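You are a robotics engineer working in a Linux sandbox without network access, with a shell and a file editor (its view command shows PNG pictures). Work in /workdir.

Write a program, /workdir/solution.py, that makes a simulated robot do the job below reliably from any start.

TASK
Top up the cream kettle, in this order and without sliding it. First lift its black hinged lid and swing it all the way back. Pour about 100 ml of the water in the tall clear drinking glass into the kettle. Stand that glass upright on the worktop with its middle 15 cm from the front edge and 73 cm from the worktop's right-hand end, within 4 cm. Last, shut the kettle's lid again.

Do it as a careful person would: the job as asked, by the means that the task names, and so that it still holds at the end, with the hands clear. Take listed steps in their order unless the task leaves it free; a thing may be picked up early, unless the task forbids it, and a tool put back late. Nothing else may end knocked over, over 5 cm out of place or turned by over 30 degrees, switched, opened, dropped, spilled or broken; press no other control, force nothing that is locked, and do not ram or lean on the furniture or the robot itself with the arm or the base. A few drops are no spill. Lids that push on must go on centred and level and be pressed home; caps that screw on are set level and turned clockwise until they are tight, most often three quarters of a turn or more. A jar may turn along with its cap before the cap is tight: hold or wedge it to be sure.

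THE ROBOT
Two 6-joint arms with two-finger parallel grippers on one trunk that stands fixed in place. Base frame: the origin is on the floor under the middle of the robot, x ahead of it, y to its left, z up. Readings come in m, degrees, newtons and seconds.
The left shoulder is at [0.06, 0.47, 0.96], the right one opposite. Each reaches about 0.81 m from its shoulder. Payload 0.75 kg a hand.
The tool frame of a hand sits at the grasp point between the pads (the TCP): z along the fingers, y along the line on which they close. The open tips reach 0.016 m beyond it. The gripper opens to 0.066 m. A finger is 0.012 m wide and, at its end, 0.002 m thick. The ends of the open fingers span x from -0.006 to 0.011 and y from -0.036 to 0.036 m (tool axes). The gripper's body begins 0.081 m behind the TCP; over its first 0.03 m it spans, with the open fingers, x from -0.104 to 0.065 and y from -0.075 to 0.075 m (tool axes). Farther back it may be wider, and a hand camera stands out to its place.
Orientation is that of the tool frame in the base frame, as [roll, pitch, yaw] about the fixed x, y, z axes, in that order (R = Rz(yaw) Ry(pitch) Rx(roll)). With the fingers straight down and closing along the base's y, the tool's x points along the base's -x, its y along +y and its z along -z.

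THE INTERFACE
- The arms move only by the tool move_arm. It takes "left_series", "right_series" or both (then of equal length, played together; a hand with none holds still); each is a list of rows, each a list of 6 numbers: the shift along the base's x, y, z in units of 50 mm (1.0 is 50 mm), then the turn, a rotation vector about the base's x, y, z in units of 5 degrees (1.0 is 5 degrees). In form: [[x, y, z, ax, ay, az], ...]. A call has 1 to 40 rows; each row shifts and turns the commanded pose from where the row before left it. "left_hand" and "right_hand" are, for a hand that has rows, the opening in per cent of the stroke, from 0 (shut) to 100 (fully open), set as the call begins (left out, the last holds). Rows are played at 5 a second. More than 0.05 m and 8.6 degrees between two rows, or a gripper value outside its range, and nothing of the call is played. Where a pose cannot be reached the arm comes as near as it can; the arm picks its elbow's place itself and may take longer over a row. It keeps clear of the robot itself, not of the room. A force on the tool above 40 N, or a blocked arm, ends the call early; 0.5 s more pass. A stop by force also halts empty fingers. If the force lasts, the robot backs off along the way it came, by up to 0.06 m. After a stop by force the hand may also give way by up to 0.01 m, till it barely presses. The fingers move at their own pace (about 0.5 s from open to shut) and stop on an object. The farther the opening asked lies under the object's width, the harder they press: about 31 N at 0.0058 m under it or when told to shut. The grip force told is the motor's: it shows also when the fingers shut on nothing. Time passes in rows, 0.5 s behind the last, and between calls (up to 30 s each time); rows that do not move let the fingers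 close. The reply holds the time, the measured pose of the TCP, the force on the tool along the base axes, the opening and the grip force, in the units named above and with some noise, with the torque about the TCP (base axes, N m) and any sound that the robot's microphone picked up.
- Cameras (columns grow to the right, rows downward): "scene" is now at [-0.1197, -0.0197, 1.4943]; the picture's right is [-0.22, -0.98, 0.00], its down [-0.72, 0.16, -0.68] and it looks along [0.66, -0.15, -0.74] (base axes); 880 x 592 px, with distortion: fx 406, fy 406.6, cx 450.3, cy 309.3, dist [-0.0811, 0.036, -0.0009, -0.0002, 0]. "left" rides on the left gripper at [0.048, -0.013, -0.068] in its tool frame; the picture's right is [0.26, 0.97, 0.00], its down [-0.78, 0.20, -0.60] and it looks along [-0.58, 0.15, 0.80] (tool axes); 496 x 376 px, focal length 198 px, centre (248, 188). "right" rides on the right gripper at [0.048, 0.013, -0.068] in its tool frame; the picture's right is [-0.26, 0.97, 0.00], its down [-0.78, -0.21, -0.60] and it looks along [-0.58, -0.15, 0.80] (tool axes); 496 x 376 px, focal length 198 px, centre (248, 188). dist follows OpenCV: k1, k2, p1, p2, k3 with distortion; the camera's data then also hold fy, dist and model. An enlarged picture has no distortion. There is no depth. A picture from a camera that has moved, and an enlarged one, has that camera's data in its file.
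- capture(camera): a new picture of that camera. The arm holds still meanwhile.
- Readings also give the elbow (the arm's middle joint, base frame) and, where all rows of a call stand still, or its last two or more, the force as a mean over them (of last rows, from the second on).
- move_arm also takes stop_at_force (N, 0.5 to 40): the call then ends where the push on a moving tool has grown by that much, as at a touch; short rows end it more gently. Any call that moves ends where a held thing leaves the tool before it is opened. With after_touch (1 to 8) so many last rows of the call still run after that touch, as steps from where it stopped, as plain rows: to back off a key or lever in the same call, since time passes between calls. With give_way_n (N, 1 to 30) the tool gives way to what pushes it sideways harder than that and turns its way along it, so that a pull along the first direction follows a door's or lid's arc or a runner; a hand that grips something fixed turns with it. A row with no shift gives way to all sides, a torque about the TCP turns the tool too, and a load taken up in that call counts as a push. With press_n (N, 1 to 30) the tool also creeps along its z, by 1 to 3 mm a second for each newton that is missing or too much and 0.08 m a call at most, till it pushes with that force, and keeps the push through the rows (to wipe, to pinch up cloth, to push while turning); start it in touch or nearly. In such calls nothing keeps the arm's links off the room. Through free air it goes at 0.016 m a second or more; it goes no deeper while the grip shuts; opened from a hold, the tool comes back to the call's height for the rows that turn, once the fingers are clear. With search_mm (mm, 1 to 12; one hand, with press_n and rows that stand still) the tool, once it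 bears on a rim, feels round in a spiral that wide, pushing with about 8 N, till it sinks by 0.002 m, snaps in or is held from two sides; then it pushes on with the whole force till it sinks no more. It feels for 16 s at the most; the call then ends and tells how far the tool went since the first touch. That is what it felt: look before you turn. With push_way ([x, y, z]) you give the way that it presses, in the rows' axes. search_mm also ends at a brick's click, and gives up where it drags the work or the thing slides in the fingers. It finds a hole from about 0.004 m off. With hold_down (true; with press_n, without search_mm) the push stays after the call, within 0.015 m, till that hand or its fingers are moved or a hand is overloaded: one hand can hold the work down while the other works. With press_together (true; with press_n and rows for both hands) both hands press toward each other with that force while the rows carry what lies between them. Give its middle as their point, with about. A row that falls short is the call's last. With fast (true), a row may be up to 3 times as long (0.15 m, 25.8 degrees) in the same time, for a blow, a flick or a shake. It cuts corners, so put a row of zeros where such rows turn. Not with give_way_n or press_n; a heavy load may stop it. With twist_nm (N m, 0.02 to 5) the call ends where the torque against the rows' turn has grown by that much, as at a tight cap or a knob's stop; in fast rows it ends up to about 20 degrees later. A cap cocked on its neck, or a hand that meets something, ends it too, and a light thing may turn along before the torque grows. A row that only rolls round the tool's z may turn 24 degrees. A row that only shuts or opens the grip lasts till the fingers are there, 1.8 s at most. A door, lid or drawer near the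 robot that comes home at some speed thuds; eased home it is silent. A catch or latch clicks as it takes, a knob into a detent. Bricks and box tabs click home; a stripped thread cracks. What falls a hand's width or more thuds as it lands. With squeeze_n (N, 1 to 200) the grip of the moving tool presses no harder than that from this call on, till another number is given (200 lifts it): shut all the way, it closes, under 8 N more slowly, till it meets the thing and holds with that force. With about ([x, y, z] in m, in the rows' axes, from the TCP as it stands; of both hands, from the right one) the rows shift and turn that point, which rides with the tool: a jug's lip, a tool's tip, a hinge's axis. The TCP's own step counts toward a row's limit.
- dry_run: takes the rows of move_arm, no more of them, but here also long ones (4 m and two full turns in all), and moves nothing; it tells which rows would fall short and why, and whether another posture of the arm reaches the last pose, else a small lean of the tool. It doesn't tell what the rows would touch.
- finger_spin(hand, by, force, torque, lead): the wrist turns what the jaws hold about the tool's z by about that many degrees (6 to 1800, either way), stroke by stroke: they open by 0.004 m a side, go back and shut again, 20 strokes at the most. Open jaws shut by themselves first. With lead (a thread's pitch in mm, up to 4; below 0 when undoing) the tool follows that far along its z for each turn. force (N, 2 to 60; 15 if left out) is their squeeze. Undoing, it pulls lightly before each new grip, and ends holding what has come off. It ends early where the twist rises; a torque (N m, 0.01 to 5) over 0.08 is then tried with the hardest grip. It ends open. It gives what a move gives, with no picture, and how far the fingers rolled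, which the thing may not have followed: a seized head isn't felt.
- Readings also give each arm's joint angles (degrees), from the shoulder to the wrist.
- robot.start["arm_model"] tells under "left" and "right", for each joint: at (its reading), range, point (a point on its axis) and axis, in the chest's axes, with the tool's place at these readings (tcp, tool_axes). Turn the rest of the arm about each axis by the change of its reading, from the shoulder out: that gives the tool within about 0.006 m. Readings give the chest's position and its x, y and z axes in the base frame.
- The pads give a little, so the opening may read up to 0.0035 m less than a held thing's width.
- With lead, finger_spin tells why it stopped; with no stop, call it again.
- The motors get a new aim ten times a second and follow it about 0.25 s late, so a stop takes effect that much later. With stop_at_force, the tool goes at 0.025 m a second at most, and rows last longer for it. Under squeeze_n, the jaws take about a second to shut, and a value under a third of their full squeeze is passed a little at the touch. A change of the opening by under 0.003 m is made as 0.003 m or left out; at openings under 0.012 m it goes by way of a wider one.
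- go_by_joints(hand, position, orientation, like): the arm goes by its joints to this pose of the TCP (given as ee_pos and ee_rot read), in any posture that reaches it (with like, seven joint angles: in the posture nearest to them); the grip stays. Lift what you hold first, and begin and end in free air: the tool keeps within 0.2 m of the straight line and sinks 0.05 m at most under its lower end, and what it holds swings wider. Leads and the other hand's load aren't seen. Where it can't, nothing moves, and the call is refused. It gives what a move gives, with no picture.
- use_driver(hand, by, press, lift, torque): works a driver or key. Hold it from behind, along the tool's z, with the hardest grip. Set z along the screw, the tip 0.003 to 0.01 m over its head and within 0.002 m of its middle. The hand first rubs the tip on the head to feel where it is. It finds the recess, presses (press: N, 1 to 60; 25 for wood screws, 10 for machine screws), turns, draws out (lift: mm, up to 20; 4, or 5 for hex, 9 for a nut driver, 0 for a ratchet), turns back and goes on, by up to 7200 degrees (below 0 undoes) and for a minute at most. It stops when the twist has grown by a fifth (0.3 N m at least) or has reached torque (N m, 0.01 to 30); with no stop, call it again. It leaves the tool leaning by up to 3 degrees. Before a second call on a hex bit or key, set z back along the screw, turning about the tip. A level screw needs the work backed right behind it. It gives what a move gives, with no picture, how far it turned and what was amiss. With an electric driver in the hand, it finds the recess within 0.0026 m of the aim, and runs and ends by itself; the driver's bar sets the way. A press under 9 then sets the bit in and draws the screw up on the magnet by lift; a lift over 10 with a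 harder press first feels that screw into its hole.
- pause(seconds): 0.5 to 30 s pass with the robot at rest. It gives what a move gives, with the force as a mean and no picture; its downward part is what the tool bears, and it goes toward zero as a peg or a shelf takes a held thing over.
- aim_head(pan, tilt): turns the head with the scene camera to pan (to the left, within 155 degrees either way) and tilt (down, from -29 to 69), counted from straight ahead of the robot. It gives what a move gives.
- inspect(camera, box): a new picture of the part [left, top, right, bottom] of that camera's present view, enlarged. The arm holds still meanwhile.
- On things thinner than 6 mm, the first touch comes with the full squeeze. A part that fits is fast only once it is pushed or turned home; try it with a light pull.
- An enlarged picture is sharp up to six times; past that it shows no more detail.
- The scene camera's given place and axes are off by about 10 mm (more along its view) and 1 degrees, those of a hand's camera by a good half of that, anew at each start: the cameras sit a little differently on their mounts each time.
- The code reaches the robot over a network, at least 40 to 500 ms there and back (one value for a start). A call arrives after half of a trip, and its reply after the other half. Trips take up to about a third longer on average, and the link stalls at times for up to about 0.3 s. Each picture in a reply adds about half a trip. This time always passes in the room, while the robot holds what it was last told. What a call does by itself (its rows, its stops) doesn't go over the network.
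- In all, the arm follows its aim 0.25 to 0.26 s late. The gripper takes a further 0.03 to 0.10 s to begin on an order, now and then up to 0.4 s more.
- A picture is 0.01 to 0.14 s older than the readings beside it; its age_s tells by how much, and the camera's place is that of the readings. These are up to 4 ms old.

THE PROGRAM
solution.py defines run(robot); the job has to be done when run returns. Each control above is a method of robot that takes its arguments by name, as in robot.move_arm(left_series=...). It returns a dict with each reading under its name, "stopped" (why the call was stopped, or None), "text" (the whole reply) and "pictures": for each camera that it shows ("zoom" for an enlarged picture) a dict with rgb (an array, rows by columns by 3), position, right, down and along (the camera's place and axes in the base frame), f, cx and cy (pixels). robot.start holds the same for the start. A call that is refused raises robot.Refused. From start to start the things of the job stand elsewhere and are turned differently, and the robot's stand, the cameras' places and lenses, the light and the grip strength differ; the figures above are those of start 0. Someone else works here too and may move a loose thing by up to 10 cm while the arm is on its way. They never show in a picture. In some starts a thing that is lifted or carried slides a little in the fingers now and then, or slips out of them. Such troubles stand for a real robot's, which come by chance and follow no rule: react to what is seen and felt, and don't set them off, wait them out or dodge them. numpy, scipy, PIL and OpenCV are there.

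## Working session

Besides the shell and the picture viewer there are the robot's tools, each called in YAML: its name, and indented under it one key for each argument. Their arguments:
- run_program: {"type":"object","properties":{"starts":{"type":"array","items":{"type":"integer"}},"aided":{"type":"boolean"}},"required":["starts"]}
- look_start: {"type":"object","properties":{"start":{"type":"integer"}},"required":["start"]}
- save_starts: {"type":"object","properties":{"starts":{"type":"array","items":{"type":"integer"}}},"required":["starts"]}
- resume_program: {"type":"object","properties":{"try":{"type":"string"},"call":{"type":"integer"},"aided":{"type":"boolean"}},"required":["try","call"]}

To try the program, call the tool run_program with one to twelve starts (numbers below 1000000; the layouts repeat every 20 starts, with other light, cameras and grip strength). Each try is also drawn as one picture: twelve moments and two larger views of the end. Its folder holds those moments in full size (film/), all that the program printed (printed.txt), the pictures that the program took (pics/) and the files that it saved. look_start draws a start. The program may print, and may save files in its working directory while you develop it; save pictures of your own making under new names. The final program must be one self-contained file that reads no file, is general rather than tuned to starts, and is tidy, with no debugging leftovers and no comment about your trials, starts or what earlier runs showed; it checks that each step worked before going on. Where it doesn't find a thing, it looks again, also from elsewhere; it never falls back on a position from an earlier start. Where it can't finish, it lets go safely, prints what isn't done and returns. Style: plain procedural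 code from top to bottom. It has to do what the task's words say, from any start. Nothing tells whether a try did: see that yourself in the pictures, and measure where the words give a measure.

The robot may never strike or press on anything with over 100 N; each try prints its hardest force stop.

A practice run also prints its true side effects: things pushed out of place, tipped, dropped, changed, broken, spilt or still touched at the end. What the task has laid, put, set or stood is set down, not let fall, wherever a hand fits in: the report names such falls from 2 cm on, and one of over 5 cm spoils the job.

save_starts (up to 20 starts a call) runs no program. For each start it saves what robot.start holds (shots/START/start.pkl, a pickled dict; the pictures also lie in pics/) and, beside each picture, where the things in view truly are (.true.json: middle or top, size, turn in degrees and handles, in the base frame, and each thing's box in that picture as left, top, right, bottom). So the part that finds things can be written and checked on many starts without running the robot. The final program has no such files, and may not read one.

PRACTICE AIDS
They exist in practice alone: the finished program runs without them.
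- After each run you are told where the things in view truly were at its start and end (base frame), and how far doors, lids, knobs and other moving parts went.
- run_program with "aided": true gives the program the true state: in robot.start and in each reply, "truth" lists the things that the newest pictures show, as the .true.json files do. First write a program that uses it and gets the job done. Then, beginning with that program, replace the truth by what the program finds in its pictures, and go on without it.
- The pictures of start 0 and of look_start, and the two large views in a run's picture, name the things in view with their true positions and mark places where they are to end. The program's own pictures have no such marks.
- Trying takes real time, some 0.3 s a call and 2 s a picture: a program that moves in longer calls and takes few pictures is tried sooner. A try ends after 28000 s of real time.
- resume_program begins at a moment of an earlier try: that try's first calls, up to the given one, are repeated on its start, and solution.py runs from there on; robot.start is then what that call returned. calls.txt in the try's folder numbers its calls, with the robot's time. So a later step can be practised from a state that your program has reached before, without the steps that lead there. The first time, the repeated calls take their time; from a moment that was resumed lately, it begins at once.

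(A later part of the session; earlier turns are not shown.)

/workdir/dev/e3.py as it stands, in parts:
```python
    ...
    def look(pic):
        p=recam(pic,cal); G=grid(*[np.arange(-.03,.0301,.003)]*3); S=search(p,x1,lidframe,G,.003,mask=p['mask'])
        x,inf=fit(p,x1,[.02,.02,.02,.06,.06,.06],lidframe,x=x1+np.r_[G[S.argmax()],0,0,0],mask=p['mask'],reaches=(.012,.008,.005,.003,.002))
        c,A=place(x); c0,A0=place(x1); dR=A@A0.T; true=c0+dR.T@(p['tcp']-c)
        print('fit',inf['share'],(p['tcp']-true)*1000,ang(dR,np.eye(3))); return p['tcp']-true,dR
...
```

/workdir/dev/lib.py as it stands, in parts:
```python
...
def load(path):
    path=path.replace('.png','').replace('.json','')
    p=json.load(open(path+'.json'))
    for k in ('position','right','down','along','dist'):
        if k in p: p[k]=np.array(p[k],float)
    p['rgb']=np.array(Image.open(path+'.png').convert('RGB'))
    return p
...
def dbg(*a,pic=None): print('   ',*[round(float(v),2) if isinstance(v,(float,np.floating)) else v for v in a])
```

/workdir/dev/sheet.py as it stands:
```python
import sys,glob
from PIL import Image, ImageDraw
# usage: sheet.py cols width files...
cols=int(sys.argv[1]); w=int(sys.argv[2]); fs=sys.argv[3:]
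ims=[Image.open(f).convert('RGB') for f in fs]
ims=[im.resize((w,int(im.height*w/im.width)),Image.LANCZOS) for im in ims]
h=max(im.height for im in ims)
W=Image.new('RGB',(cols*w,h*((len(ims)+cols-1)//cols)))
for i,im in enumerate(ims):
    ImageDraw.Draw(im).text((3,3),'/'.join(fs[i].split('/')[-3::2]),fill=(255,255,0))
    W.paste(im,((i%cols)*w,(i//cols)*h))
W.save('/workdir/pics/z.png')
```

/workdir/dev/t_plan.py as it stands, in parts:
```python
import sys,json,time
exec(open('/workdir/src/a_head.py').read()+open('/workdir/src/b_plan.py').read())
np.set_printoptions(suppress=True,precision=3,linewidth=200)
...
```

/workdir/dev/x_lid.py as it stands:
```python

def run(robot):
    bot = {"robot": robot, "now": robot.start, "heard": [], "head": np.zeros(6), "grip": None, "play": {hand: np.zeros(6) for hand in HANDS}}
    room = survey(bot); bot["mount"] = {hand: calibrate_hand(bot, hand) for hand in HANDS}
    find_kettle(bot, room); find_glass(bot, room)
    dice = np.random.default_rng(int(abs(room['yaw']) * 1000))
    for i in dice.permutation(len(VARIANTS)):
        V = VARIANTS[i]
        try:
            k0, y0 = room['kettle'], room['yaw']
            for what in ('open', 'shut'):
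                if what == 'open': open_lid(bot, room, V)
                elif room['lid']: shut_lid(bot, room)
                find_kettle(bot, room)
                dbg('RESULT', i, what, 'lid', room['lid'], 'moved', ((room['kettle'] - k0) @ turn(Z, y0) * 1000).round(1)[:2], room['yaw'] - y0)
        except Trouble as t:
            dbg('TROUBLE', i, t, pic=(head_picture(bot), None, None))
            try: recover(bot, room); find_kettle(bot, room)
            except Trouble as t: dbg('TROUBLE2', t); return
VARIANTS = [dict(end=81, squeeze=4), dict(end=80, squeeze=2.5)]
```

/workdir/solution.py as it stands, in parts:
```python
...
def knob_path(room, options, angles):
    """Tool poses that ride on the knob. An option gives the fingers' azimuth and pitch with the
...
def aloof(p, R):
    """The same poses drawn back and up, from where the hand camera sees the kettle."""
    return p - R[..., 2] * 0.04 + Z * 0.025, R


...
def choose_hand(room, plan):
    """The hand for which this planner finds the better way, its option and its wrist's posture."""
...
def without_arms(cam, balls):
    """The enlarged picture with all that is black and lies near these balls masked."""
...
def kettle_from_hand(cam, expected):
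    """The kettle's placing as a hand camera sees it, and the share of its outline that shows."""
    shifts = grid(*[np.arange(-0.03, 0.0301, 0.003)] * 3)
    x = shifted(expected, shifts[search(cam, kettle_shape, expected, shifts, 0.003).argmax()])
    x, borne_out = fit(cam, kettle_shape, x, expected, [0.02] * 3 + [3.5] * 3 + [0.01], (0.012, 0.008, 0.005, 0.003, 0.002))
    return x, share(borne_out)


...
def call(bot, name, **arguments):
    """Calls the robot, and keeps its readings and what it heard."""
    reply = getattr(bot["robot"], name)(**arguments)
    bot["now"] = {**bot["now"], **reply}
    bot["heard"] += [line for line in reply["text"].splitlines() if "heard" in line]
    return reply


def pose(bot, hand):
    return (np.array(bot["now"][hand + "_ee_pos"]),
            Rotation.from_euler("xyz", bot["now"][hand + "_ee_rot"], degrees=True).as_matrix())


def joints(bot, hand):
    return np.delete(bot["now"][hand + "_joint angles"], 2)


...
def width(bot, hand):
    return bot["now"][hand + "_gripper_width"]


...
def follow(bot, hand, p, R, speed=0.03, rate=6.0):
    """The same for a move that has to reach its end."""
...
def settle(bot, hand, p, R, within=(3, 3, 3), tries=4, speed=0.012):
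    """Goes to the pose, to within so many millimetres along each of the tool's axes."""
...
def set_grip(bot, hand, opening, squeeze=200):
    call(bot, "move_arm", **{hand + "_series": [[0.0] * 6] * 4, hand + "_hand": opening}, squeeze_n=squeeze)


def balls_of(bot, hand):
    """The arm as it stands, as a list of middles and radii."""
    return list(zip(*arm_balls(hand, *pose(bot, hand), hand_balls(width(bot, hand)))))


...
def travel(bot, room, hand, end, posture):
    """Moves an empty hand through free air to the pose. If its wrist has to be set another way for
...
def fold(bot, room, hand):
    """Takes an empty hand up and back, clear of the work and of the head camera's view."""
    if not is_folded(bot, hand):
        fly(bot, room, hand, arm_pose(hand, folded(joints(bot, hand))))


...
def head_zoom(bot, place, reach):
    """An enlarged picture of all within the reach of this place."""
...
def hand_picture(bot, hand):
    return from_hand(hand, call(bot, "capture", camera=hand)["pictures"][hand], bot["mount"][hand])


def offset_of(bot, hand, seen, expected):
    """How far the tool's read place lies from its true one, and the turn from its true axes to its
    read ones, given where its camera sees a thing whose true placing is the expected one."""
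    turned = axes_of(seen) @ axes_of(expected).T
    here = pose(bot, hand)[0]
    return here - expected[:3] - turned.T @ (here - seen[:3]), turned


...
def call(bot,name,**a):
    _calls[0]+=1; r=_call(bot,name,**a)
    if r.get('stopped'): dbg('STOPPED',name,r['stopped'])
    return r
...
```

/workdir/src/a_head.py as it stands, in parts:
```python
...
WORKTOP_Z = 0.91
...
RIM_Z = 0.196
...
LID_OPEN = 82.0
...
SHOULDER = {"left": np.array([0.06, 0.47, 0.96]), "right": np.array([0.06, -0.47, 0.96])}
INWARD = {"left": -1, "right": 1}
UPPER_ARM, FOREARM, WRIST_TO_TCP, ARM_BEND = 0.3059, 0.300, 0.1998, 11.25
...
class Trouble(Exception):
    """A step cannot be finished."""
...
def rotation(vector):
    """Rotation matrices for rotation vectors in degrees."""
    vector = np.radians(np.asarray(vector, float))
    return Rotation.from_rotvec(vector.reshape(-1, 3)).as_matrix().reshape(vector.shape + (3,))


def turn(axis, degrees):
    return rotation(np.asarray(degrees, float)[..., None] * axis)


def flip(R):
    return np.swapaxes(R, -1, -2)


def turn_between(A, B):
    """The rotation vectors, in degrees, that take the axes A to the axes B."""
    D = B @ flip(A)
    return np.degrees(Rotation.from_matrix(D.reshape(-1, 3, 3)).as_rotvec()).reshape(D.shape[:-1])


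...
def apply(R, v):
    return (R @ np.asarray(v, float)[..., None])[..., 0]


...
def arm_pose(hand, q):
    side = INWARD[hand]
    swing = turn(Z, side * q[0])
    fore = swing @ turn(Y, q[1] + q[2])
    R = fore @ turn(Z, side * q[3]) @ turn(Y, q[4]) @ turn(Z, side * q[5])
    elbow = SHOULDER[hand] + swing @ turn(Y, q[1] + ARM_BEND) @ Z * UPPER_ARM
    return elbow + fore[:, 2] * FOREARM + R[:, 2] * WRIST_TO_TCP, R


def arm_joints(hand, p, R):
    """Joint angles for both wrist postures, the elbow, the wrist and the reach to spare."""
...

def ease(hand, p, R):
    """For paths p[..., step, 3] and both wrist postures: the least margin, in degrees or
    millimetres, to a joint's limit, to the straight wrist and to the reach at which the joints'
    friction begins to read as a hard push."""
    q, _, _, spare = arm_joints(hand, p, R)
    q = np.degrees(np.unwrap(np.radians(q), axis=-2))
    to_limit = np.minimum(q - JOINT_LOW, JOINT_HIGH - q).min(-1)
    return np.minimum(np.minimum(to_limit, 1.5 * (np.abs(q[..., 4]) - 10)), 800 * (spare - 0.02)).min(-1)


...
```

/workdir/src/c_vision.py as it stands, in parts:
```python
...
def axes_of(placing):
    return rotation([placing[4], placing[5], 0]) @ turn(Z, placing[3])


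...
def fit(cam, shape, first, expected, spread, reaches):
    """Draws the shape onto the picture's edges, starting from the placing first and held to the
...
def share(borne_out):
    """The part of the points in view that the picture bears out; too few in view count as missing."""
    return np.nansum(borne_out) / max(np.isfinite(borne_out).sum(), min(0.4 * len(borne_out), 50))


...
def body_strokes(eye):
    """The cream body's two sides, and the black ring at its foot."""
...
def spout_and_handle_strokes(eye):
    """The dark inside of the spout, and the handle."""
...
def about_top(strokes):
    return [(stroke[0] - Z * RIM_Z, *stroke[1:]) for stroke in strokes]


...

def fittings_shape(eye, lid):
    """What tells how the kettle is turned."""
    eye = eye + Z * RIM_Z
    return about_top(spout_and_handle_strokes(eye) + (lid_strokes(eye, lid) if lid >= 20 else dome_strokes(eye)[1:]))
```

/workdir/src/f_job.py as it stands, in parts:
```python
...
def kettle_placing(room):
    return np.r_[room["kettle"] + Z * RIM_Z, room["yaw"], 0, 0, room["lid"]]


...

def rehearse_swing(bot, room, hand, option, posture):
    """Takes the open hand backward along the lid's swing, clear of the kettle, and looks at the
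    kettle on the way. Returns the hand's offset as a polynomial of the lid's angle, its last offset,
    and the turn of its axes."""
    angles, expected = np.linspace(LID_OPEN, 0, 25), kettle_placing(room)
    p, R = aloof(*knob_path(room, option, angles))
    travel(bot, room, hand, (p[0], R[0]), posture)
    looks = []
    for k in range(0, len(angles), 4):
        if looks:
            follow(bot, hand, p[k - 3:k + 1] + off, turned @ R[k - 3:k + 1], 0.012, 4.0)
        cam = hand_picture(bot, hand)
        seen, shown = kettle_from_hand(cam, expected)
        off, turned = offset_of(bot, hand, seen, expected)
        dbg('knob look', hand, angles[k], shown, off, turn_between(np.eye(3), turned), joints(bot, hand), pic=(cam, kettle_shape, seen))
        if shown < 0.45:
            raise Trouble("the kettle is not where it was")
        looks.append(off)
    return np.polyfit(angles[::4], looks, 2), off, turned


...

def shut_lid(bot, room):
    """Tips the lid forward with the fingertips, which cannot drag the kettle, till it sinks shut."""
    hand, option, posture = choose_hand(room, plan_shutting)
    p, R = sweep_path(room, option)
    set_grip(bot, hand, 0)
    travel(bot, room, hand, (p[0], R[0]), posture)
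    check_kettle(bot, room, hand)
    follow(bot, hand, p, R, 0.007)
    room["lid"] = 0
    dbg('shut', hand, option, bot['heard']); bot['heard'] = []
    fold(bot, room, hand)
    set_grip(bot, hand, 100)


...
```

```bash
cd /workdir; python3 - <<'EOF'
import re
def sub(f,a,b):
    s=open(f).read(); assert s.count(a)==1,(f,a,s.count(a)); open(f,'w').write(s.replace(a,b))
sub('src/a_head.py','''    side = INWARD[hand]
    swing = turn(Z, side * q[0])
    fore = swing @ turn(Y, q[1] + q[2])
    R = fore @ turn(Z, side * q[3]) @ turn(Y, q[4]) @ turn(Z, side * q[5])
    elbow = SHOULDER[hand] + swing @ turn(Y, q[1] + ARM_BEND) @ Z * UPPER_ARM
    return elbow + fore[:, 2] * FOREARM + R[:, 2] * WRIST_TO_TCP, R
''','''    side, q = INWARD[hand], q.T
    swing = turn(Z, side * q[0])
    fore = swing @ turn(Y, q[1] + q[2])
    R = fore @ turn(Z, side * q[3]) @ turn(Y, q[4]) @ turn(Z, side * q[5])
    elbow = SHOULDER[hand] + swing @ turn(Y, q[1] + ARM_BEND) @ Z * UPPER_ARM
    return elbow + fore[..., 2] * FOREARM + R[..., 2] * WRIST_TO_TCP, R
''')
sub('src/a_head.py','''def ease(hand, p, R):''','''def displaced(hand, posture, p, R, error):
    """The poses with an error added: degrees for each joint, then a shift and a turn of the whole."""
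    p, R = arm_pose(hand, arm_joints(hand, p, R)[0][posture] + error[:6])
    return p + error[6:9], rotation(error[9:]) @ R


def ease(hand, p, R):''')
sub('src/c_vision.py','''def fittings_shape(eye, lid):''','''def body_shape(eye, _):
    """What stays in place while the lid swings."""
    eye = eye + Z * RIM_Z
    return about_top(body_strokes(eye) + spout_and_handle_strokes(eye))


def fittings_shape(eye, lid):''')
s=open('src/f_job.py').read()
a=s.index('def rehearse_swing'); b=s.index('def shut_lid')
s=s[:a]+'''def arm_error(hand, posture, looks, expected):
    """What has to be added to the arm's read poses so that all its looks show the kettle where it is.
    A look holds the tool's read place and axes, and the kettle's placing as it was seen."""
    p, R, seen, axes = (np.array(part) for part in zip(*[(*look, axes_of(look[2])) for look in looks]))
    spread = np.repeat([0.8, 2.5, 0.005, 0.7], 3)

    def misses(error):
        true_p, true_R = displaced(hand, posture, p, R, error)
        turned = true_R @ flip(R)
        return np.r_[error / spread / 2, (true_p + apply(turned, seen[:, :3] - p) - expected[:3]).ravel() / 0.001,
                     turn_between(axes_of(expected), turned @ axes).ravel() / 0.6]

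    return least_squares(misses, np.zeros(12), loss="soft_l1", x_scale=spread).x


def rehearse_swing(bot, room, hand, option, posture):
    """Takes the open hand backward along the first part of the lid's swing, clear of the kettle,
    and learns the arm's error from looks at the kettle on the way."""
    expected, looks, error = kettle_placing(room), [], np.zeros(12)
    p, R = aloof(*knob_path(room, option, np.linspace(45, 0, 13)))
    travel(bot, room, hand, (p[0], R[0]), posture)
    for k in range(0, len(p), 4):
        if k:
            follow(bot, hand, *displaced(hand, posture, p[k - 3:k + 1], R[k - 3:k + 1], -error), 0.012, 4.0)
        cam = hand_picture(bot, hand)
        seen, shown = kettle_from_hand(cam, expected)
        if shown > 0.6:
            looks.append((*pose(bot, hand), seen))
            error = arm_error(hand, posture, looks, expected)
        off, turned = offset_of(bot, hand, seen, expected)
        dbg('knob look', hand, 45 - 3.75 * k, shown, off, turn_between(np.eye(3), turned), joints(bot, hand), pic=(cam, kettle_shape, seen))
    if shown <= 0.6:
        raise Trouble("the kettle is not where it was")
    dbg('arm error', error, [((displaced(hand, posture, l[0], l[1], error)[0] + displaced(hand, posture, l[0], l[1], error)[1] @ l[1].T @ (l[2][:3] - l[0]) - expected[:3]) * 1000).round(1) for l in looks])
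    return error


def watch_body(bot, hand, expected):
    """The kettle's placing, told by its body alone while the hand is at its lid."""
    zoom = without_arms(head_zoom(bot, expected[:3] - Z * 0.07, 0.16), balls_of(bot, hand))
    x, borne_out = fit(zoom, body_shape, expected, expected, [0.01, 0.01, 0.0005, 4, 1, 1, 1], (0.006, 0.003, 0.002, 0.0015))
    bot['dbgpic'] = ({**zoom, 'rgb': zoom['rgb'] * np.where(zoom['mask'][..., None], [1, .5, .5], 1)}, body_shape, x)
    return x, share(borne_out)


def open_lid(bot, room, V):
    """Lifts the lid by its knob and swings it back, in short steps that each make up for the last."""
    hand, option, posture = choose_hand(room, plan_opening)
    error = rehearse_swing(bot, room, hand, option, posture)
    angles = np.r_[0, 2, 4.5, 8, np.linspace(13, V['end'], 12)]
    knobs = knob_path(room, option, angles)
    p, R = displaced(hand, posture, *knobs, -error)
    settle(bot, hand, p[0], R[0], (1.5, 0.8, 2))
    first = body = watch_body(bot, hand, kettle_placing(room))[0]
    set_grip(bot, hand, 0, V['squeeze'])
    dbg('knob grip', V, width(bot, hand), (pose(bot, hand)[0] - p[0]) @ R[0] * 1000, option, first - kettle_placing(room), pic=bot['dbgpic'])
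    if not 0.017 < width(bot, hand) < 0.03:
        raise Trouble("the lid's knob was missed")
    p = p + R @ ((pose(bot, hand)[0] - p[0]) @ R[0])
    K = turn(Z, room['yaw'])
    for k in range(1, len(p)):
        body, shown = watch_body(bot, hand, body)
        dragged = body[:3] + axes_of(body) @ axes_of(first).T @ (knobs[0][k] - first[:3]) - knobs[0][k]
        dbg('step', angles[k - 1], 'err', ((pose(bot, hand)[0] - p[k - 1]) @ K * 1000).round(1), 'drag', (dragged @ K * 1000).round(1), 'foot', ((body[:3] - first[:3] - (axes_of(body) - axes_of(first))[:, 2] * RIM_Z) @ K * 1000).round(1)[:2], 'yaw', body[3] - first[3], 'lean', (np.r_[(body - first)[4:6], 0] @ K).round(1)[:2], shown, width(bot, hand), pic=bot['dbgpic'] if k % 5 == 0 else None)
        if shown > 0.4:
            p = p - V['gain'] * dragged * [1, 1, 0]
        follow(bot, hand, p[k], R[k], 0.005, 3.0)
    body, shown = watch_body(bot, hand, body)
    dbg('swung', width(bot, hand), 'foot', ((body[:3] - first[:3] - (axes_of(body) - axes_of(first))[:, 2] * RIM_Z) @ K * 1000).round(1)[:2], 'yaw', body[3] - first[3], 'lean', (np.r_[(body - first)[4:6], 0] @ K).round(1)[:2], pic=(call(bot, "capture", camera=hand)["pictures"][hand], None, None))
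    set_grip(bot, hand, 100)
    room["lid"] = LID_OPEN
    here, R = pose(bot, hand)
    follow(bot, hand, here - R[:, 2] * 0.06 + R[:, 0] * 0.025, R)
    fold(bot, room, hand)


'''+s[b:]
open('src/f_job.py','w').write(s)
sub('dev/x_lid.py',"[dict(end=81, squeeze=4), dict(end=80, squeeze=2.5)]","[dict(end=81, squeeze=4, gain=0), dict(end=81, squeeze=4, gain=0.5)]")
EOF
cat > dev/b2.py <<'EOF'
exec(open('/workdir/dev/lib.py').read())
exec(open('/workdir/src/f_job.py').read())
import re
for run in ('017_start73','017_start77'):
    L=[];exp=None
    for l in open(f'/workdir/runs/{run}/log.txt'):
        w=l.split()
        if exp is None and w[2]=='kettle':
            x=pickle.load(open(f'/workdir/runs/{run}/{w[1]}.pkl','rb'))[1]; exp=np.r_[x[:2],WORKTOP_Z+RIM_Z,x[3],0,0,0]
        if 'knob look' in l and len(L)<7:
            hand=w[4]; cam,seen,n=pickle.load(open(f'/workdir/runs/{run}/{w[1]}.pkl','rb'))
            v=[np.array(x.split(),float) for x in re.findall(r'\[([^\]]*)\]',l)[1:]]
            L.append((*arm_pose(hand,v[2]),seen)); post=int(v[2][4]<0)
    for use in (range(7),[6],[2,3,4,5,6],[3,4,5,6]):
        t=time.time(); e=arm_error(hand,post,[L[i] for i in use],exp)
        print(run,list(use),e.round(3),round(time.time()-t,2))
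        print('   ',*[((displaced(hand,post,p,R,e)[0]+displaced(hand,post,p,R,e)[1]@R.T@(s[:3]-p)-exp[:3])*1000).round(1) for p,R,s in L])
    p,R=L[0][:2]; print(displaced(hand,post,*displaced(hand,post,p,R,e),-e)[0]-p)
EOF
python3 dev/b2.py; cat src/[a-z]_*.py dev/x_lid.py > solution.py; python3 -m py_compile solution.py
```

```text
017_start73 [0, 1, 2, 3, 4, 5, 6] [ 0.687  0.024 -0.091 -3.273  2.763  3.321  0.008 -0.003 -0.001 -0.032  0.576 -0.126] 0.05
    [-0.1 -0.2  0.2] [ 0.2 -0.   0.1] [ 0.1 -0.1 -0.4] [-0.2 -0.  -0.4] [-0.4  0.1  0. ] [0.1 0.1 0. ] [0.2 0.2 0.4]
017_start73 [6] [ 0.389  0.587  0.161 -2.216  2.463  2.471  0.003 -0.003  0.002  0.497  0.29  -0.262] 0.03
    [-3.4 -1.2 -4.3] [-2.5 -1.3 -3.3] [-2.2 -1.4 -3.1] [-1.9 -1.1 -2.3] [-1.6 -0.7 -1.2] [-0.7 -0.5 -0.7] [-0.  0. -0.]
017_start73 [2, 3, 4, 5, 6] [ 0.622  0.228 -0.16  -3.441  2.725  3.089  0.006 -0.003  0.001 -0.22   0.788 -0.116] 0.03
    [-0.3 -0.6  0.9] [ 0.2 -0.3  0.7] [ 0.2 -0.3 -0.1] [-0.1 -0.1 -0.2] [-0.3  0.1  0.1] [ 0.1  0.1 -0. ] [0.1 0.2 0.2]
017_start73 [3, 4, 5, 6] [ 0.553  0.299 -0.025 -3.42   2.617  3.063  0.005 -0.004  0.002 -0.255  0.64  -0.282] 0.03
    [-0.5 -1.1  1. ] [ 0.2 -0.7  0.7] [ 0.3 -0.6 -0. ] [-0.  -0.3 -0.2] [-0.2  0.   0.1] [ 0.1  0.  -0.1] [0.1 0.2 0.2]
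[0.0002 0.0001 0.0004]
017_start77 [0, 1, 2, 3, 4, 5, 6] [-0.154  0.051  0.034 -1.759  0.992 -2.394  0.002  0.005 -0.003  2.285  0.262  0.46 ] 0.03
    [-0.  -1.  -0.2] [ 0.1 -0.2 -0.4] [-0.2  0.5  0.2] [0.3 0.3 0.1] [-0.2  0.  -0. ] [0.  0.1 0.2] [0.  0.1 0.2]
017_start77 [6] [-0.121  0.269  0.    -1.263  2.069 -0.374  0.002  0.    -0.001  0.043 -0.19   0.095] 0.03
    [ 0.9 -3.1 -5.4] [ 0.1 -1.8 -5.3] [-0.6 -0.5 -4. ] [-0.5 -0.1 -3.4] [-0.5  0.1 -2.2] [-0.3  0.2 -1.1] [-0. -0.  0.]
017_start77 [2, 3, 4, 5, 6] [ 0.336  0.238 -0.256 -1.35   1.1   -0.721  0.005 -0.    -0.002  0.475 -0.279  0.483] 0.03
    [ 0.9 -1.4 -0.7] [ 0.6 -0.7 -0.9] [ 0.1  0.1 -0.2] [ 0.3  0.  -0.2] [-0.1 -0.1 -0.2] [-0.1 -0.1  0.2] [-0.1 -0.1  0.4]
017_start77 [3, 4, 5, 6] [ 0.448  0.154 -0.093 -1.471  1.112  0.09   0.005 -0.001 -0.002 -0.125 -0.366  0.656] 0.03
    [ 1.1 -0.3 -0.9] [ 0.6  0.1 -1. ] [ 0.   0.7 -0.2] [ 0.3  0.4 -0.3] [-0.1  0.1 -0.2] [-0.1 -0.2  0.1] [-0.1 -0.3  0.3]
[-0.     -0.      0.0002]
```

run_program:
  starts: [60,63,66,72,75,77,69]

```text
start 60: the program ran to its end; ended at 191 s after 129 calls; force stops 0; side effects: none; picture: runs/018_start60/film.png
truly, at the start (base frame, m): kettle lid middle [0.438, -0.089, 1.109], turned to -0.0 degrees (shut 0.0, open 82.0); tall glass middle [0.45, -0.25, 0.985], turned -62.0 degrees; kettle middle [0.449, -0.063, 1.008], turned 68.0 degrees; deep worktop top [0.67, 0.12, 0.91], turned -90.0 degrees; dirty teaspoon middle [0.6, 0.34, 0.917], turned -78.0 degrees
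truly, at the end (base frame, m): kettle lid middle [0.443, -0.079, 1.109], turned to -0.0 degrees (shut 0.0, open 82.0); tall glass middle [0.45, -0.25, 0.985], turned -62.0 degrees; kettle middle [0.455, -0.054, 1.008], turned 66.0 degrees; deep worktop top [0.67, 0.12, 0.91], turned -90.0 degrees
truly, parts that move: kettle lid turns from 0 (shut) to 82 (open) degrees: -0 at the start, -0 to 82 on the way, -0 at the end; tea drawer slides from 0 (shut) to 400 (open) mm: 0 at the start, 0 to 0 on the way, 0 at the end

start 63: the program ran to its end; ended at 132 s after 102 calls; force stops 0; side effects: none; picture: runs/018_start63/film.png
truly, at the start (base frame, m): kettle lid middle [0.498, -0.052, 1.109], turned to -0.0 degrees (shut 0.0, open 82.0); tall glass middle [0.461, -0.372, 0.985], turned -24.0 degrees; kettle middle [0.471, -0.059, 1.008], turned -165.0 degrees; deep worktop top [0.72, 0.12, 0.91], turned -90.0 degrees
truly, at the end (base frame, m): kettle lid middle [0.497, -0.055, 1.109], turned to -0.0 degrees (shut 0.0, open 82.0); tall glass middle [0.461, -0.372, 0.985], turned -24.0 degrees; kettle middle [0.47, -0.063, 1.008], turned -163.0 degrees; deep worktop top [0.72, 0.12, 0.91], turned -90.0 degrees
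truly, parts that move: kettle lid turns from 0 (shut) to 82 (open) degrees: -0 at the start, -0 to 56.2 on the way, -0 at the end; kettle switch turns from 0 (shut) to 14 (open) degrees: -0 at the start, -0 to -0 on the way, 0 at the end; tea drawer slides from 0 (shut) to 400 (open) mm: 0 at the start, 0 to 0 on the way, 0 at the end

start 66: the program ran to its end; ended at 101 s after 72 calls; force stops 0; side effects: none; picture: runs/018_start66/film.png
truly, at the start (base frame, m): kettle lid middle [0.473, -0.065, 1.109], turned to -0.0 degrees (shut 0.0, open 82.0); tall glass middle [0.509, -0.27, 0.985], turned 173.0 degrees; kettle middle [0.499, -0.056, 1.008], turned 21.0 degrees; deep worktop top [0.72, 0.12, 0.91], turned -90.0 degrees
truly, at the end (base frame, m): kettle lid middle [0.474, -0.061, 1.109], turned to -0.0 degrees (shut 0.0, open 82.0); tall glass middle [0.509, -0.27, 0.985], turned 173.0 degrees; kettle middle [0.501, -0.053, 1.008], turned 17.0 degrees; deep worktop top [0.72, 0.12, 0.91], turned -90.0 degrees
truly, parts that move: kettle lid turns from 0 (shut) to 82 (open) degrees: -0 at the start, -0 to 82 on the way, -0 at the end; tea drawer slides from 0 (shut) to 400 (open) mm: 0 at the start, 0 to 0 on the way, 0 at the end; kettle switch turns from 0 (shut) to 14 (open) degrees: 0 at the start, 0 to 0 on the way, 0 at the end

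start 72: the program ran to its end; ended at 151 s after 108 calls; force stops 0; side effects: none; picture: runs/018_start72/film.png
truly, at the start (base frame, m): kettle lid middle [0.486, -0.086, 1.109], turned to -0.0 degrees (shut 0.0, open 82.0); tall glass middle [0.527, -0.349, 0.985], turned 56.0 degrees; kettle middle [0.492, -0.058, 1.008], turned 79.0 degrees; deep worktop top [0.72, 0.12, 0.91], turned -90.0 degrees
truly, at the end (base frame, m): kettle lid middle [0.485, -0.086, 1.109], turned to -0.0 degrees (shut 0.0, open 82.0); tall glass middle [0.527, -0.349, 0.985], turned 56.0 degrees; kettle middle [0.49, -0.058, 1.008], turned 82.0 degrees; deep worktop top [0.72, 0.12, 0.91], turned -90.0 degrees
truly, parts that move: kettle lid turns from 0 (shut) to 82 (open) degrees: -0 at the start, -0 to 68.1 on the way, -0 at the end; tea drawer slides from 0 (shut) to 400 (open) mm: 0 at the start, 0 to 0 on the way, 0 at the end; kettle switch turns from 0 (shut) to 14 (open) degrees: 0 at the start, 0 to 0 on the way, 0 at the end

start 75: the program ran to its end; ended at 188 s after 127 calls; force stops 0; side effects: none; picture: runs/018_start75/film.png
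truly, at the start (base frame, m): kettle lid middle [0.529, -0.014, 1.109], turned to -0.0 degrees (shut 0.0, open 82.0); tall glass middle [0.431, -0.24, 0.985], turned -126.0 degrees; kettle middle [0.522, 0.013, 1.008], turned 104.0 degrees; deep worktop top [0.72, 0.17, 0.91], turned -90.0 degrees; dirty teaspoon middle [0.65, 0.39, 0.917], turned -78.0 degrees
truly, at the end (base frame, m): kettle lid middle [0.527, -0.01, 1.109], turned to -0.0 degrees (shut 0.0, open 82.0); tall glass middle [0.431, -0.24, 0.985], turned -126.0 degrees; kettle middle [0.523, 0.018, 1.008], turned 101.0 degrees; deep worktop top [0.72, 0.17, 0.91], turned -90.0 degrees
truly, parts that move: kettle lid turns from 0 (shut) to 82 (open) degrees: -0 at the start, -0 to 82 on the way, -0 at the end; kettle switch turns from 0 (shut) to 14 (open) degrees: -0 at the start, -0 to -0 on the way, 0 at the end; tea drawer slides from 0 (shut) to 400 (open) mm: 0 at the start, 0 to 0 on the way, 0 at the end

start 77: the program ran to its end; ended at 162 s after 114 calls; force stops 0; side effects: none; picture: runs/018_start77/film.png
truly, at the start (base frame, m): kettle lid middle [0.551, -0.072, 1.109], turned to -0.0 degrees (shut 0.0, open 82.0); tall glass middle [0.479, -0.24, 0.985], turned -89.0 degrees; kettle middle [0.532, -0.052, 1.008], turned 135.0 degrees; deep worktop top [0.72, 0.12, 0.91], turned -90.0 degrees
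truly, at the end (base frame, m): kettle lid middle [0.549, -0.072, 1.109], turned to -0.0 degrees (shut 0.0, open 82.0); tall glass middle [0.479, -0.24, 0.985], turned -89.0 degrees; kettle middle [0.529, -0.052, 1.008], turned 136.0 degrees; deep worktop top [0.72, 0.12, 0.91], turned -90.0 degrees
truly, parts that move: kettle lid turns from 0 (shut) to 82 (open) degrees: -0 at the start, -0 to 81.9 on the way, -0 at the end; kettle switch turns from 0 (shut) to 14 (open) degrees: -0 at the start, -0 to -0 on the way, 0 at the end; tea drawer slides from 0 (shut) to 400 (open) mm: 0 at the start, 0 to 0 on the way, 0 at the end

start 69: the program ran to its end; ended at 176 s after 128 calls; force stops 0; side effects: none; picture: runs/018_start69/film.png
truly, at the start (base frame, m): kettle lid middle [0.352, -0.121, 1.109], turned to -0.0 degrees (shut 0.0, open 82.0); tall glass middle [0.337, -0.304, 0.985], turned 91.0 degrees; kettle middle [0.379, -0.113, 1.008], turned 19.0 degrees; deep worktop top [0.62, 0.12, 0.91], turned -90.0 degrees; dirty teaspoon middle [0.55, 0.34, 0.917], turned -78.0 degrees; dirty cereal bowl middle [0.652, 0.482, 0.95], turned -90.0 degrees; dirty side plate middle [0.655, 0.485, 0.92], turned -50.0 degrees; dish towel middle [0.645, -0.372, 0.914], its own corners [[0.511, -0.21, 0.913], [0.521, -0.544, 0.913], [0.779, -0.533, 0.913], [0.767, -0.199, 0.914]], 99% lying open; cutlery drawer middle [0.443, 0.534, 0.748], slid to 0.0 (shut 0.0, open 0.4); dirty mug middle [0.665, 0.325, 0.957], turned -140.0 degrees
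truly, at the end (base frame, m): kettle lid middle [0.353, -0.121, 1.109], turned to -0.0 degrees (shut 0.0, open 82.0); tall glass middle [0.337, -0.304, 0.985], turned 91.0 degrees; kettle middle [0.379, -0.112, 1.008], turned 19.0 degrees; deep worktop top [0.62, 0.12, 0.91], turned -90.0 degrees; dish towel middle [0.645, -0.372, 0.914], its own corners [[0.511, -0.21, 0.913], [0.521, -0.544, 0.913], [0.779, -0.533, 0.913], [0.767, -0.199, 0.914]], 99% lying open
truly, parts that move: kettle lid turns from 0 (shut) to 82 (open) degrees: -0 at the start, -0 to 82 on the way, -0 at the end; cutlery drawer slides from 0 (shut) to 400 (open) mm: 0 at the start, 0 to 0 on the way, 0 at the end; tea drawer slides from 0 (shut) to 400 (open) mm: 0 at the start, 0 to 0 on the way, 0 at the end
```

```bash
cd /workdir; cat > dev/b3.py <<'EOF'
import sys,re,numpy as np
for run in sys.argv[1:]:
    print('==',run); rows=[]
    def flush():
        global rows
        if rows:
            r=np.array(rows)
            f=lambda v:' '.join(f'{x:4.0f}' for x in v)
            for name,c in (('ang',0),('err x',1),('err y',2),('err z',3),('drag x',4),('drag y',5),('yaw',9),('leanx',10),('leany',11)):
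                print(f'   {name:7s}',f(r[:,c]) if c<9 else ' '.join(f'{x:4.1f}' for x in r[:,c]))
            print('   shown',r[:,12].min(),'width',r[:,13].min(),r[:,13].max())
        rows=[]
    for l in open(f'/workdir/runs/{run}/log.txt'):
        l=re.sub(r'^\[\d+\] (d\d+ )?','',l.strip())
        if l.startswith('step'): rows.append([float(x) for x in re.findall(r'-?\d+\.?\d*',l)]); continue
        flush()
        if l.startswith('knob look'): print('look',l.split()[3:5],end=' ')
        elif re.match('knob grip|swung|RESULT|TROUBLE',l): print(re.sub(r'\s+',' ',l)[:150])
EOF
python3 dev/b3.py 018_start{60,63,66,72}
```

```text
== 018_start60
look ['45.0', '0.68'] look ['30.0', '0.907'] look ['15.0', '0.907'] look ['0.0', '0.888'] knob grip {'end': 81, 'squeeze': 4, 'gain': 0.5} 0.023 [-0.1907 1.107 0.7111] [-29.9987 13. 0.008 ] [-0.0021 -0. 0. 0. 0.175 -0.1168 0. ]
   ang        0    2    4    8   13   19   25   32   38   44   50   56   62   69   75
   err x      0   -1   -2   -2    0   -0    0    0   -2    0   -1    2    3    3    3
   err y      0   -0   -0   -0   -0    0    2    1    1    2    0    1   -2   -2   -2
   err z      0   -4   -4   -3    3    4    4    3    3    4    3    3    1   -0   -1
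   drag x    -0   -1   -1   -2   -4   -4   -2   -2   -4   -5   -4   -4    4    5    5
   drag y    -0   -0    0    0    0    0    1    2    2    1    1    2    2    0   -2
   yaw     -0.0 -0.0 -0.0 -0.0  0.0 -0.0 -1.0 -0.3 -0.6 -0.8  0.3 -0.2 -1.1 -2.1 -3.1
   leanx    0.0  0.1  0.0 -0.0 -0.0 -0.0 -0.3 -0.5 -0.3 -0.3 -0.3 -0.4 -0.3 -0.1  0.1
   leany   -0.1 -0.2 -0.3 -0.7 -1.1 -1.1 -0.7 -0.8 -1.1 -1.2 -1.1 -1.2 -0.8 -0.6 -0.5
   shown 0.786 width 0.023 0.023
swung 0.024 foot [11.4 -1.1] yaw -2.84 lean [ 0. -0.8]
RESULT 1 open lid 82.0 moved [10.9 -0.5] -1.545
RESULT 1 shut lid 0 moved [11.1 -1.7] -1.653
look ['45.0', '0.72'] look ['30.0', '0.941'] look ['15.0', '0.928'] look ['0.0', '0.882'] knob grip {'end': 81, 'squeeze': 4, 'gain': 0} 0.023 [-0.9914 1.3572 -0.4118] [-29.1365 13. 0.008 ] [-0.0025 -0.0003 -0. -0. 0.2342 -0.0729 0. ]
   ang        0    2    4    8   13   19   25   32   38   44   50   56   62   69   75
   err x      0   -1   -2   -2    1    2   -0    0    0    2    0   -2   -1   -1    1
   err y      0   -1   -1   -1   -1   -1   -1   -1   -1   -0   -0   -0   -0   -0    0
   err z      0   -3   -4   -4    2    3   -1   -0   -1   -0   -0   -1   -0    0    0
   drag x    -1   -1   -2   -3   -3   -4   -4   -4   -4   -4   -4   -4   -4   -4   -4
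   drag y    -0   -1   -1   -1   -1   -1   -0   -0   -0   -0   -0   -0   -0   -0   -0
   yaw     -0.0 -0.0 -0.0 -0.0 -0.0 -0.0 -0.0 -0.7 -0.7 -0.6 -0.6 -0.5 -0.6 -0.6 -0.5
   leanx    0.1  0.1  0.2  0.2  0.2  0.1  0.1 -0.0 -0.1 -0.1 -0.1 -0.1 -0.1 -0.1 -0.1
   leany   -0.2 -0.3 -0.4 -0.8 -0.9 -0.9 -1.0 -1.0 -1.0 -1.0 -1.0 -1.0 -1.0 -1.0 -1.0
   shown 0.855 width 0.023 0.024
swung 0.024 foot [ 0.6 -0.3] yaw -0.471 lean [-0.1 -1. ]
RESULT 0 open lid 82 moved [-0.5 1.1] 0.394
RESULT 0 shut lid 0 moved [-0.2 -0.3] 0.322
== 018_start63
look ['45.0', '0.82'] look ['30.0', '0.747'] look ['15.0', '0.763'] look ['0.0', '0.766'] knob grip {'end': 81, 'squeeze': 4, 'gain': 0} 0.023 [0.4919 1.1218 0.6694] [69.1842 20. 0.002 ] [-0.0023 0.0009 -0. 0.104 -0.1876 0.2145 0. ]
   ang        0    2    4    8   13   19   25   32   38   44   50   56
   err x      0   -1   -2   -0    0    1    0   -1    1    0   -0    0
   err y      0   -0   -0   -0   -2   -2   -1   -2   -1   -1   -1    0
   err z      0   -3   -5   -1    2    1    0   -1   -0   -1   -1   -0
   drag x    -0   -0   -0   -0   -1   -1   -1   -1   -1   -1   -1    2
   drag y     0    0    0    0    0    0    0    0    0    0    1    5
   yaw     -0.1 -0.1 -0.1 -0.1 -0.1 -0.1 -0.1 -0.1 -0.1 -0.1  0.0  1.8
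   leanx   -0.1 -0.1 -0.1 -0.1 -0.1 -0.0 -0.0  0.0  0.0 -0.0 -0.1 -0.2
   leany   -0.1 -0.0 -0.0 -0.1 -0.1 -0.2 -0.2 -0.2 -0.2 -0.2 -0.3  0.1
   shown 0.63 width 0.021 0.023
TROUBLE 0 the right arm was stopped: stopped in row 2 (right hand): the held thing left the tool; the commanded pose is now the measured one
look ['45.0', '0.82'] look ['30.0', '0.729'] look ['15.0', '0.767'] look ['0.0', '0.748'] knob grip {'end': 81, 'squeeze': 4, 'gain': 0.5} 0.023 [-0.3903 1.2358 -1.1034] [77.1132 20. 0.002 ] [-0.0021 0.0007 -0.0001 0.1373 -0.0805 0.0835 0. 
   ang        0    2    4    8   13   19   25   32
   err x      0   -1   -3   -0   -0    0   -1   -0
   err y      0   -0    0   -0    0    0    0    1
   err z      0   -4   -5    1    1    2    1    1
   drag x    -0   -0   -1   -1   -1   -1   -1   -1
   drag y     0    0    0    0    0    1    0    0
   yaw     -0.1 -0.2 -0.2 -0.2 -0.2 -0.2 -0.2 -0.2
   leanx    0.0  0.0  0.0 -0.0 -0.0 -0.1 -0.0 -0.0
   leany   -0.0 -0.2 -0.2 -0.2 -0.2 -0.2 -0.2 -0.2
   shown 0.657 width 0.023 0.023
TROUBLE 1 the right arm was stopped: stopped in row 6 (right hand): the held thing left the tool; the commanded pose is now the measured one
== 018_start66
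look ['45.0', '0.34'] look ['30.0', '0.769'] look ['15.0', '0.922'] look ['0.0', '0.932'] knob grip {'end': 81, 'squeeze': 4, 'gain': 0.5} 0.024 [ 1.3103 -0.1933 0.635 ] [-78.5114 10. 0.008 ] [-0.0031 0.001 -0.0001 -0. -0.1977 -0.0532 0. ]
   ang        0    2    4    8   13   19   25   32   38   44   50   56   62   69   75
   err x      0   -0    0    0   -0   -2   -3   -3   -1   -1    2    1    2    4    1
   err y      0    0   -0   -0    0   -0   -1   -0   -1    0    1    1    1    1   -0
   err z      0   -2   -1    2    1    1    1    2    3    2    3    2    1   -1   -2
   drag x     0    0   -1   -1   -3   -4   -4   -2   -1   -1   -1   -1   -1   -0    1
   drag y    -0   -0    0    1   -1   -1   -1   -0    1    1   -0   -1   -1   -2   -2
   yaw      0.6  0.7  0.1  0.1  0.6  1.5  1.1  0.5  0.7  0.1 -0.2 -0.3 -0.5 -0.7 -0.4
   leanx    0.1  0.0 -0.2 -0.2  0.1  0.3  0.3  0.0 -0.3 -0.2 -0.1  0.0  0.1  0.2  0.3
   leany    0.0  0.0 -0.5 -0.5 -0.9 -1.2 -1.1 -0.7 -0.5 -0.4 -0.5 -0.5 -0.4 -0.3 -0.1
   shown 0.867 width 0.023 0.024
swung 0.024 foot [3.7 3.3] yaw -3.751 lean [ 0.3 -0.1]
RESULT 1 open lid 82.0 moved [0.2 4.7] -4.122
RESULT 1 shut lid 0 moved [2.3 3.8] -3.503
TROUBLE 0 neither hand can reach the lid
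== 018_start72
look ['45.0', '0.64'] look ['30.0', '0.784'] look ['15.0', '0.832'] look ['0.0', '0.853'] knob grip {'end': 81, 'squeeze': 4, 'gain': 0.5} 0.022 [ 0.3297 -0.8436 0.1136] [-38.4895 16. 0.002 ] [-0.0028 0.0008 0. 0.3944 -0.1161 -0.1246 0. ]
   ang        0    2    4    8   13   19   25   32   38   44   50   56   62   69   75
   err x      0   -1   -2   -1    0    1    0    1    0    1    0    0    1   -0   -2
   err y      0   -1   -1   -0   -1   -1   -1   -1   -1   -1   -1   -1    0    1    2
   err z      0   -3   -6   -4   -0    1   -0    0   -0   -0   -0   -0    0    1    1
   drag x     0    0    1    1    1    1    1    1    1    1    1    1    2    2    2
   drag y     0    0    0    0    0    0   -0    0    0    0   -1   -1    0    1    1
   yaw     -0.5 -0.6 -0.7 -0.6 -0.6 -0.8 -0.9 -0.8 -0.8 -0.7 -1.1 -1.1 -0.2  0.2  0.2
   leanx   -0.1 -0.0 -0.0 -0.1 -0.1 -0.0  0.0 -0.0 -0.1 -0.1  0.0  0.1  0.1  0.0  0.0
   leany    0.2  0.2  0.2  0.3  0.2  0.2  0.2  0.2  0.2  0.2  0.2  0.2  0.1  0.2  0.1
   shown 0.825 width 0.021 0.022
TROUBLE 1 the left arm was stopped: stopped in row 1 (left hand): the held thing left the tool; the commanded pose is now the measured one
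look ['45.0', '0.62'] look ['30.0', '0.833'] look ['15.0', '0.833'] look ['0.0', '0.841'] knob grip {'end': 81, 'squeeze': 4, 'gain': 0} 0.024 [ 1.7625 -0.6672 -0.4936] [-34.458 16. 0.008] [-0.0028 0.0004 0. 0.6361 0.0372 -0.1111 0. ]
   ang        0    2    4    8   13   19   25   32   38   44   50   56   62   69
   err x      0   -1   -2   -2   -0   -0    1    0    1    1   -0   -1   -0   -0
   err y      0   -0   -0   -0   -0   -0   -1   -0   -0    0    0    0    1    1
   err z      0   -3   -6   -5   -0    2    3    2    2    2    1    0    0    0
   drag x    -0   -0    0    1    1    0   -1   -1   -1   -1   -1   -1   -1   -1
   drag y     0    0    0    0    0    0    0    0    1    1    1    0   -0   -0
   yaw     -0.0  0.6  0.0 -0.8 -0.9 -0.4  0.5  0.6  0.7  0.7  0.7  0.3 -0.0 -0.0
   leanx   -0.1 -0.1 -0.1 -0.1 -0.0 -0.1 -0.1 -0.1 -0.2 -0.1 -0.2 -0.0  0.1  0.1
   leany   -0.1 -0.1  0.1  0.4  0.4  0.4  0.4  0.3  0.3  0.3  0.3  0.3  0.3  0.3
   shown 0.839 width 0.023 0.024
TROUBLE 0 the left arm was stopped: stopped in row 6 (left hand): the held thing left the tool; the commanded pose is now the measured one
```

```bash
cd /workdir; python3 dev/b3.py 018_start{69,75,77} | grep -v -e lean[xy] -e ' ang'; grep -h 'step' runs/018_start63/log.txt | awk '{printf "%s ", $NF}'; echo; grep -h 'step' runs/018_start72/log.txt | awk '{printf "%s ", $NF}'; grep -n . runs/018_start63/calls.txt | sed -n 20,30p | cut -c1-200; python3 dev/sheet.py 4 400 runs/018_start{60,66,69,75,77}/*swung.jpg runs/018_start63/d*step.jpg runs/018_start72/d*step.jpg
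```

```text
== 018_start69
look ['45.0', '0.54'] look ['30.0', '0.75'] look ['15.0', '0.922'] look ['0.0', '0.897'] knob grip {'end': 81, 'squeeze': 4, 'gain': 0} 0.021 [0.9493 0.306 2.0486] [-85.9327 16. 0.002 ] [-0.0002 0.0009 -0. 0. -0.1996 0.1622 0. ]
   err x      0   -1   -1   -0   -0   -0   -2   -1   -0    1    0   -1   -0    2    2
   err y      0    1    1    0   -0   -0   -0   -0    0   -0   -0    0    1    0    1
   err z      0   -1   -1    1    2    2   -0    0    1    2    1    1    1    1    1
   drag x    -0   -1   -1   -1   -2   -2   -3   -4   -4   -4   -3   -3   -2   -1   -1
   drag y     0    1    1    1    0   -2   -2   -1   -1   -0   -1   -2   -2   -2   -2
   yaw      1.0  0.8  0.9  1.3  1.5  0.2 -0.4 -0.8 -0.6 -0.2 -0.2 -0.2 -0.2 -0.0 -0.0
   shown 0.865 width 0.02 0.021
swung 0.021 foot [-0.1 -0.2] yaw -0.009 lean [ 0.5 -0.1]
RESULT 0 open lid 81 moved [-0.9 -0.1] 0.569
RESULT 0 shut lid 0 moved [-0.8 -0.1] 0.178
look ['45.0', '0.7'] look ['30.0', '0.775'] look ['15.0', '0.899'] look ['0.0', '0.843'] knob grip {'end': 81, 'squeeze': 4, 'gain': 0.5} 0.021 [-0.2021 0.5382 1.3396] [-86.0026 16. 0.002 ] [-0.0002 0.0009 -0. -0. -0.1794 0.193 0. ]
   err x      0   -1   -0   -0   -1   -1   -2   -2   -1    2   -1    1    2    1    2
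   err y      0    0    0   -0   -0   -0   -0   -1   -0    1    0    0    1    0    0
   err z      0   -2    1    2    1    1    0    2    2    3    2    2    1   -1   -2
   drag x    -0   -0   -1   -1   -1   -2   -2   -3   -2   -2   -2   -1   -0   -0    1
   drag y     0    0    0    0    0   -1   -1   -0    0    0    0   -2   -2   -2   -1
   yaw      1.0  1.0  1.4  1.6  1.6  0.4 -0.4 -0.8 -0.4 -0.6 -0.2 -0.1 -0.0  0.0  0.6
   shown 0.854 width 0.02 0.021
swung 0.021 foot [ 2.4 -0.3] yaw 0.734 lean [0.4 0.6]
RESULT 1 open lid 81 moved [1.8 0.5] 0.692
RESULT 1 shut lid 0 moved [1.7 0.6] 0.179
== 018_start75
look ['45.0', '0.7'] look ['30.0', '0.765'] look ['15.0', '0.768'] look ['0.0', '0.824'] knob grip {'end': 81, 'squeeze': 4, 'gain': 0.5} 0.024 [ 2.0744 -0.9962 1.4536] [-19.9164 16. 0.008 ] [-0.0012 -0.0001 0. 0.6094 0.246 -0.1196 0. ]
   err x      0   -2   -3   -4   -2    2    1    1    1    1    0   -0    1   -0    0
   err y      0    0    3    4    3   -1   -1   -1   -1   -0    0    0    1    1   -2
   err z      0   -3   -6   -5    4    4    3    2    4    3    3    2    1   -0   -1
   drag x    -2   -2   -2   -2   -3    0    1    0   -3   -3   -3   -3   -2   -2    1
   drag y     0    1    2    2    1   -4   -3   -1    1    1    1    2    2    2    2
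   yaw      0.6  0.7  0.7  0.7  0.7  0.7  0.7  0.7  0.7  0.7  0.7  0.7  0.7  0.7  0.7
   shown 0.845 width 0.023 0.024
swung 0.023 foot [ 6. -1.1] yaw 0.717 lean [-0.2 -0.3]
RESULT 1 open lid 82.0 moved [ 5.2 -0.1] -5.946
RESULT 1 shut lid 0 moved [4.9 0.1] -4.724
look ['45.0', '0.7'] look ['30.0', '0.769'] look ['15.0', '0.778'] look ['0.0', '0.87'] knob grip {'end': 81, 'squeeze': 4, 'gain': 0} 0.024 [ 0.5602 -0.7156 1.7281] [-23.7239 16. 0.008 ] [-0.0013 -0. 0. -0.4589 0.1772 -0.0518 0. ]
   err x      0   -1   -2   -2   -0   -2   -1   -0    1    1    1    2    2    1    0
   err y      0    0    0    0    0    0   -0    0   -0   -0   -1   -1   -1   -1   -1
   err z      0   -3   -6   -6   -1   -2    0    1    2    2    1    1    1    1    1
   drag x    -0   -1   -3   -4   -4   -5   -5   -5   -5   -5   -5   -5   -5   -5   -5
   drag y     0    0    1    1    2    2    2    2    2    2    2    2    2    2    2
   yaw      0.0  0.0  0.0  0.0  0.0  0.0  0.0  0.0  0.0  0.0  0.0  0.0  0.0  0.0  0.0
   shown 0.862 width 0.023 0.024
swung 0.023 foot [ 0.3 -0.3] yaw 0.02 lean [-0.5 -1. ]
RESULT 0 open lid 82.0 moved [-0.2 -0.1] -0.011
RESULT 0 shut lid 0 moved [-0.5 0.1] 1.325
== 018_start77
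look ['45.0', '0.86'] look ['30.0', '0.496'] look ['15.0', '0.777'] look ['0.0', '0.814'] knob grip {'end': 81, 'squeeze': 4, 'gain': 0} 0.021 [0.9461 1.5888 2.4842] [12.5831 20. 0.002 ] [-0.0027 -0.0004 -0.0001 -0.1413 0.0646 -0.4644 0. ]
   err x      0   -0   -0   -0    1   -0    2    2    1   -1   -0    2   -0   -1   -1
   err y      0    0    0    0   -0    0    0   -0   -1   -1   -1    0   -1   -0   -0
   err z      0   -1   -2   -2    1   -1    1    1   -1   -2   -2   -2   -2   -2   -1
   drag x    -0   -0    0   -0   -0   -0   -0   -0    0    0   -0    1    1    1    1
   drag y    -0    0    0    0    0    1    1    1    1    1   -0   -1   -1   -0    1
   yaw      0.1 -0.1 -0.1 -0.1 -0.2 -0.4 -0.6 -0.5 -0.6 -0.7 -0.4  0.6  0.5  1.0  1.6
   shown 0.594 width 0.021 0.021
swung 0.021 foot [1.2 0.3] yaw 1.713 lean [ 0.1 -0.1]
RESULT 0 open lid 81 moved [2.5 2.4] 1.367
RESULT 0 shut lid 0 moved [1.4 1.4] 1.384
look ['45.0', '0.84'] look ['30.0', '0.838'] look ['15.0', '0.767'] look ['0.0', '0.832'] knob grip {'end': 81, 'squeeze': 4, 'gain': 0.5} 0.022 [1.928 2.2264 0.5883] [20.6982 20. 0.002 ] [-0.0018 -0.0003 -0. -0.1541 0.0865 -0.0656 0. ]
   err x      0   -0   -0   -0    2    1    0    1    1    1   -0   -1
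   err y      0    1    0   -0   -0   -0    1    0   -2   -1   -0    0
   err z      0   -1   -2   -2    2    0   -2   -1    0   -0   -1   -1
   drag x     0    0    0    1    1    1    0    0    1    1    1    0
   drag y     0    1    0    1    1    1    1    1    1    1    1    1
   yaw      0.1 -0.1 -0.0 -0.1 -0.1 -0.1 -0.1 -0.1 -0.0 -0.1 -0.1 -0.2
   shown 0.701 width 0.021 0.022
TROUBLE 1 the right arm was stopped: stopped in row 5 (right hand): the held thing left the tool; the commanded pose is now the measured one
0.023 0.023 0.023 0.023 0.021 0.021 0.021 0.021 0.021 0.021 0.021 0.021 0.023 0.023 0.023 0.023 0.023 0.023 0.023 0.023 
0.022 0.021 0.021 0.021 0.021 0.021 0.021 0.021 0.021 0.021 0.021 0.021 0.021 0.021 0.021 0.024 0.024 0.024 0.024 0.024 0.024 0.024 0.024 0.024 0.024 0.024 0.023 0.023 0.023 20:20 25.2 s move_arm
21:21 25.4 s capture
22:22 28.0 s move_arm
23:23 28.1 s capture
24:24 30.9 s move_arm
25:25 31.0 s capture
26:26 33.6 s move_arm
27:27 34.8 s move_arm
28:28 35.0 s inspect
29:29 39.5 s move_arm
30:30 39.7 s inspect
```

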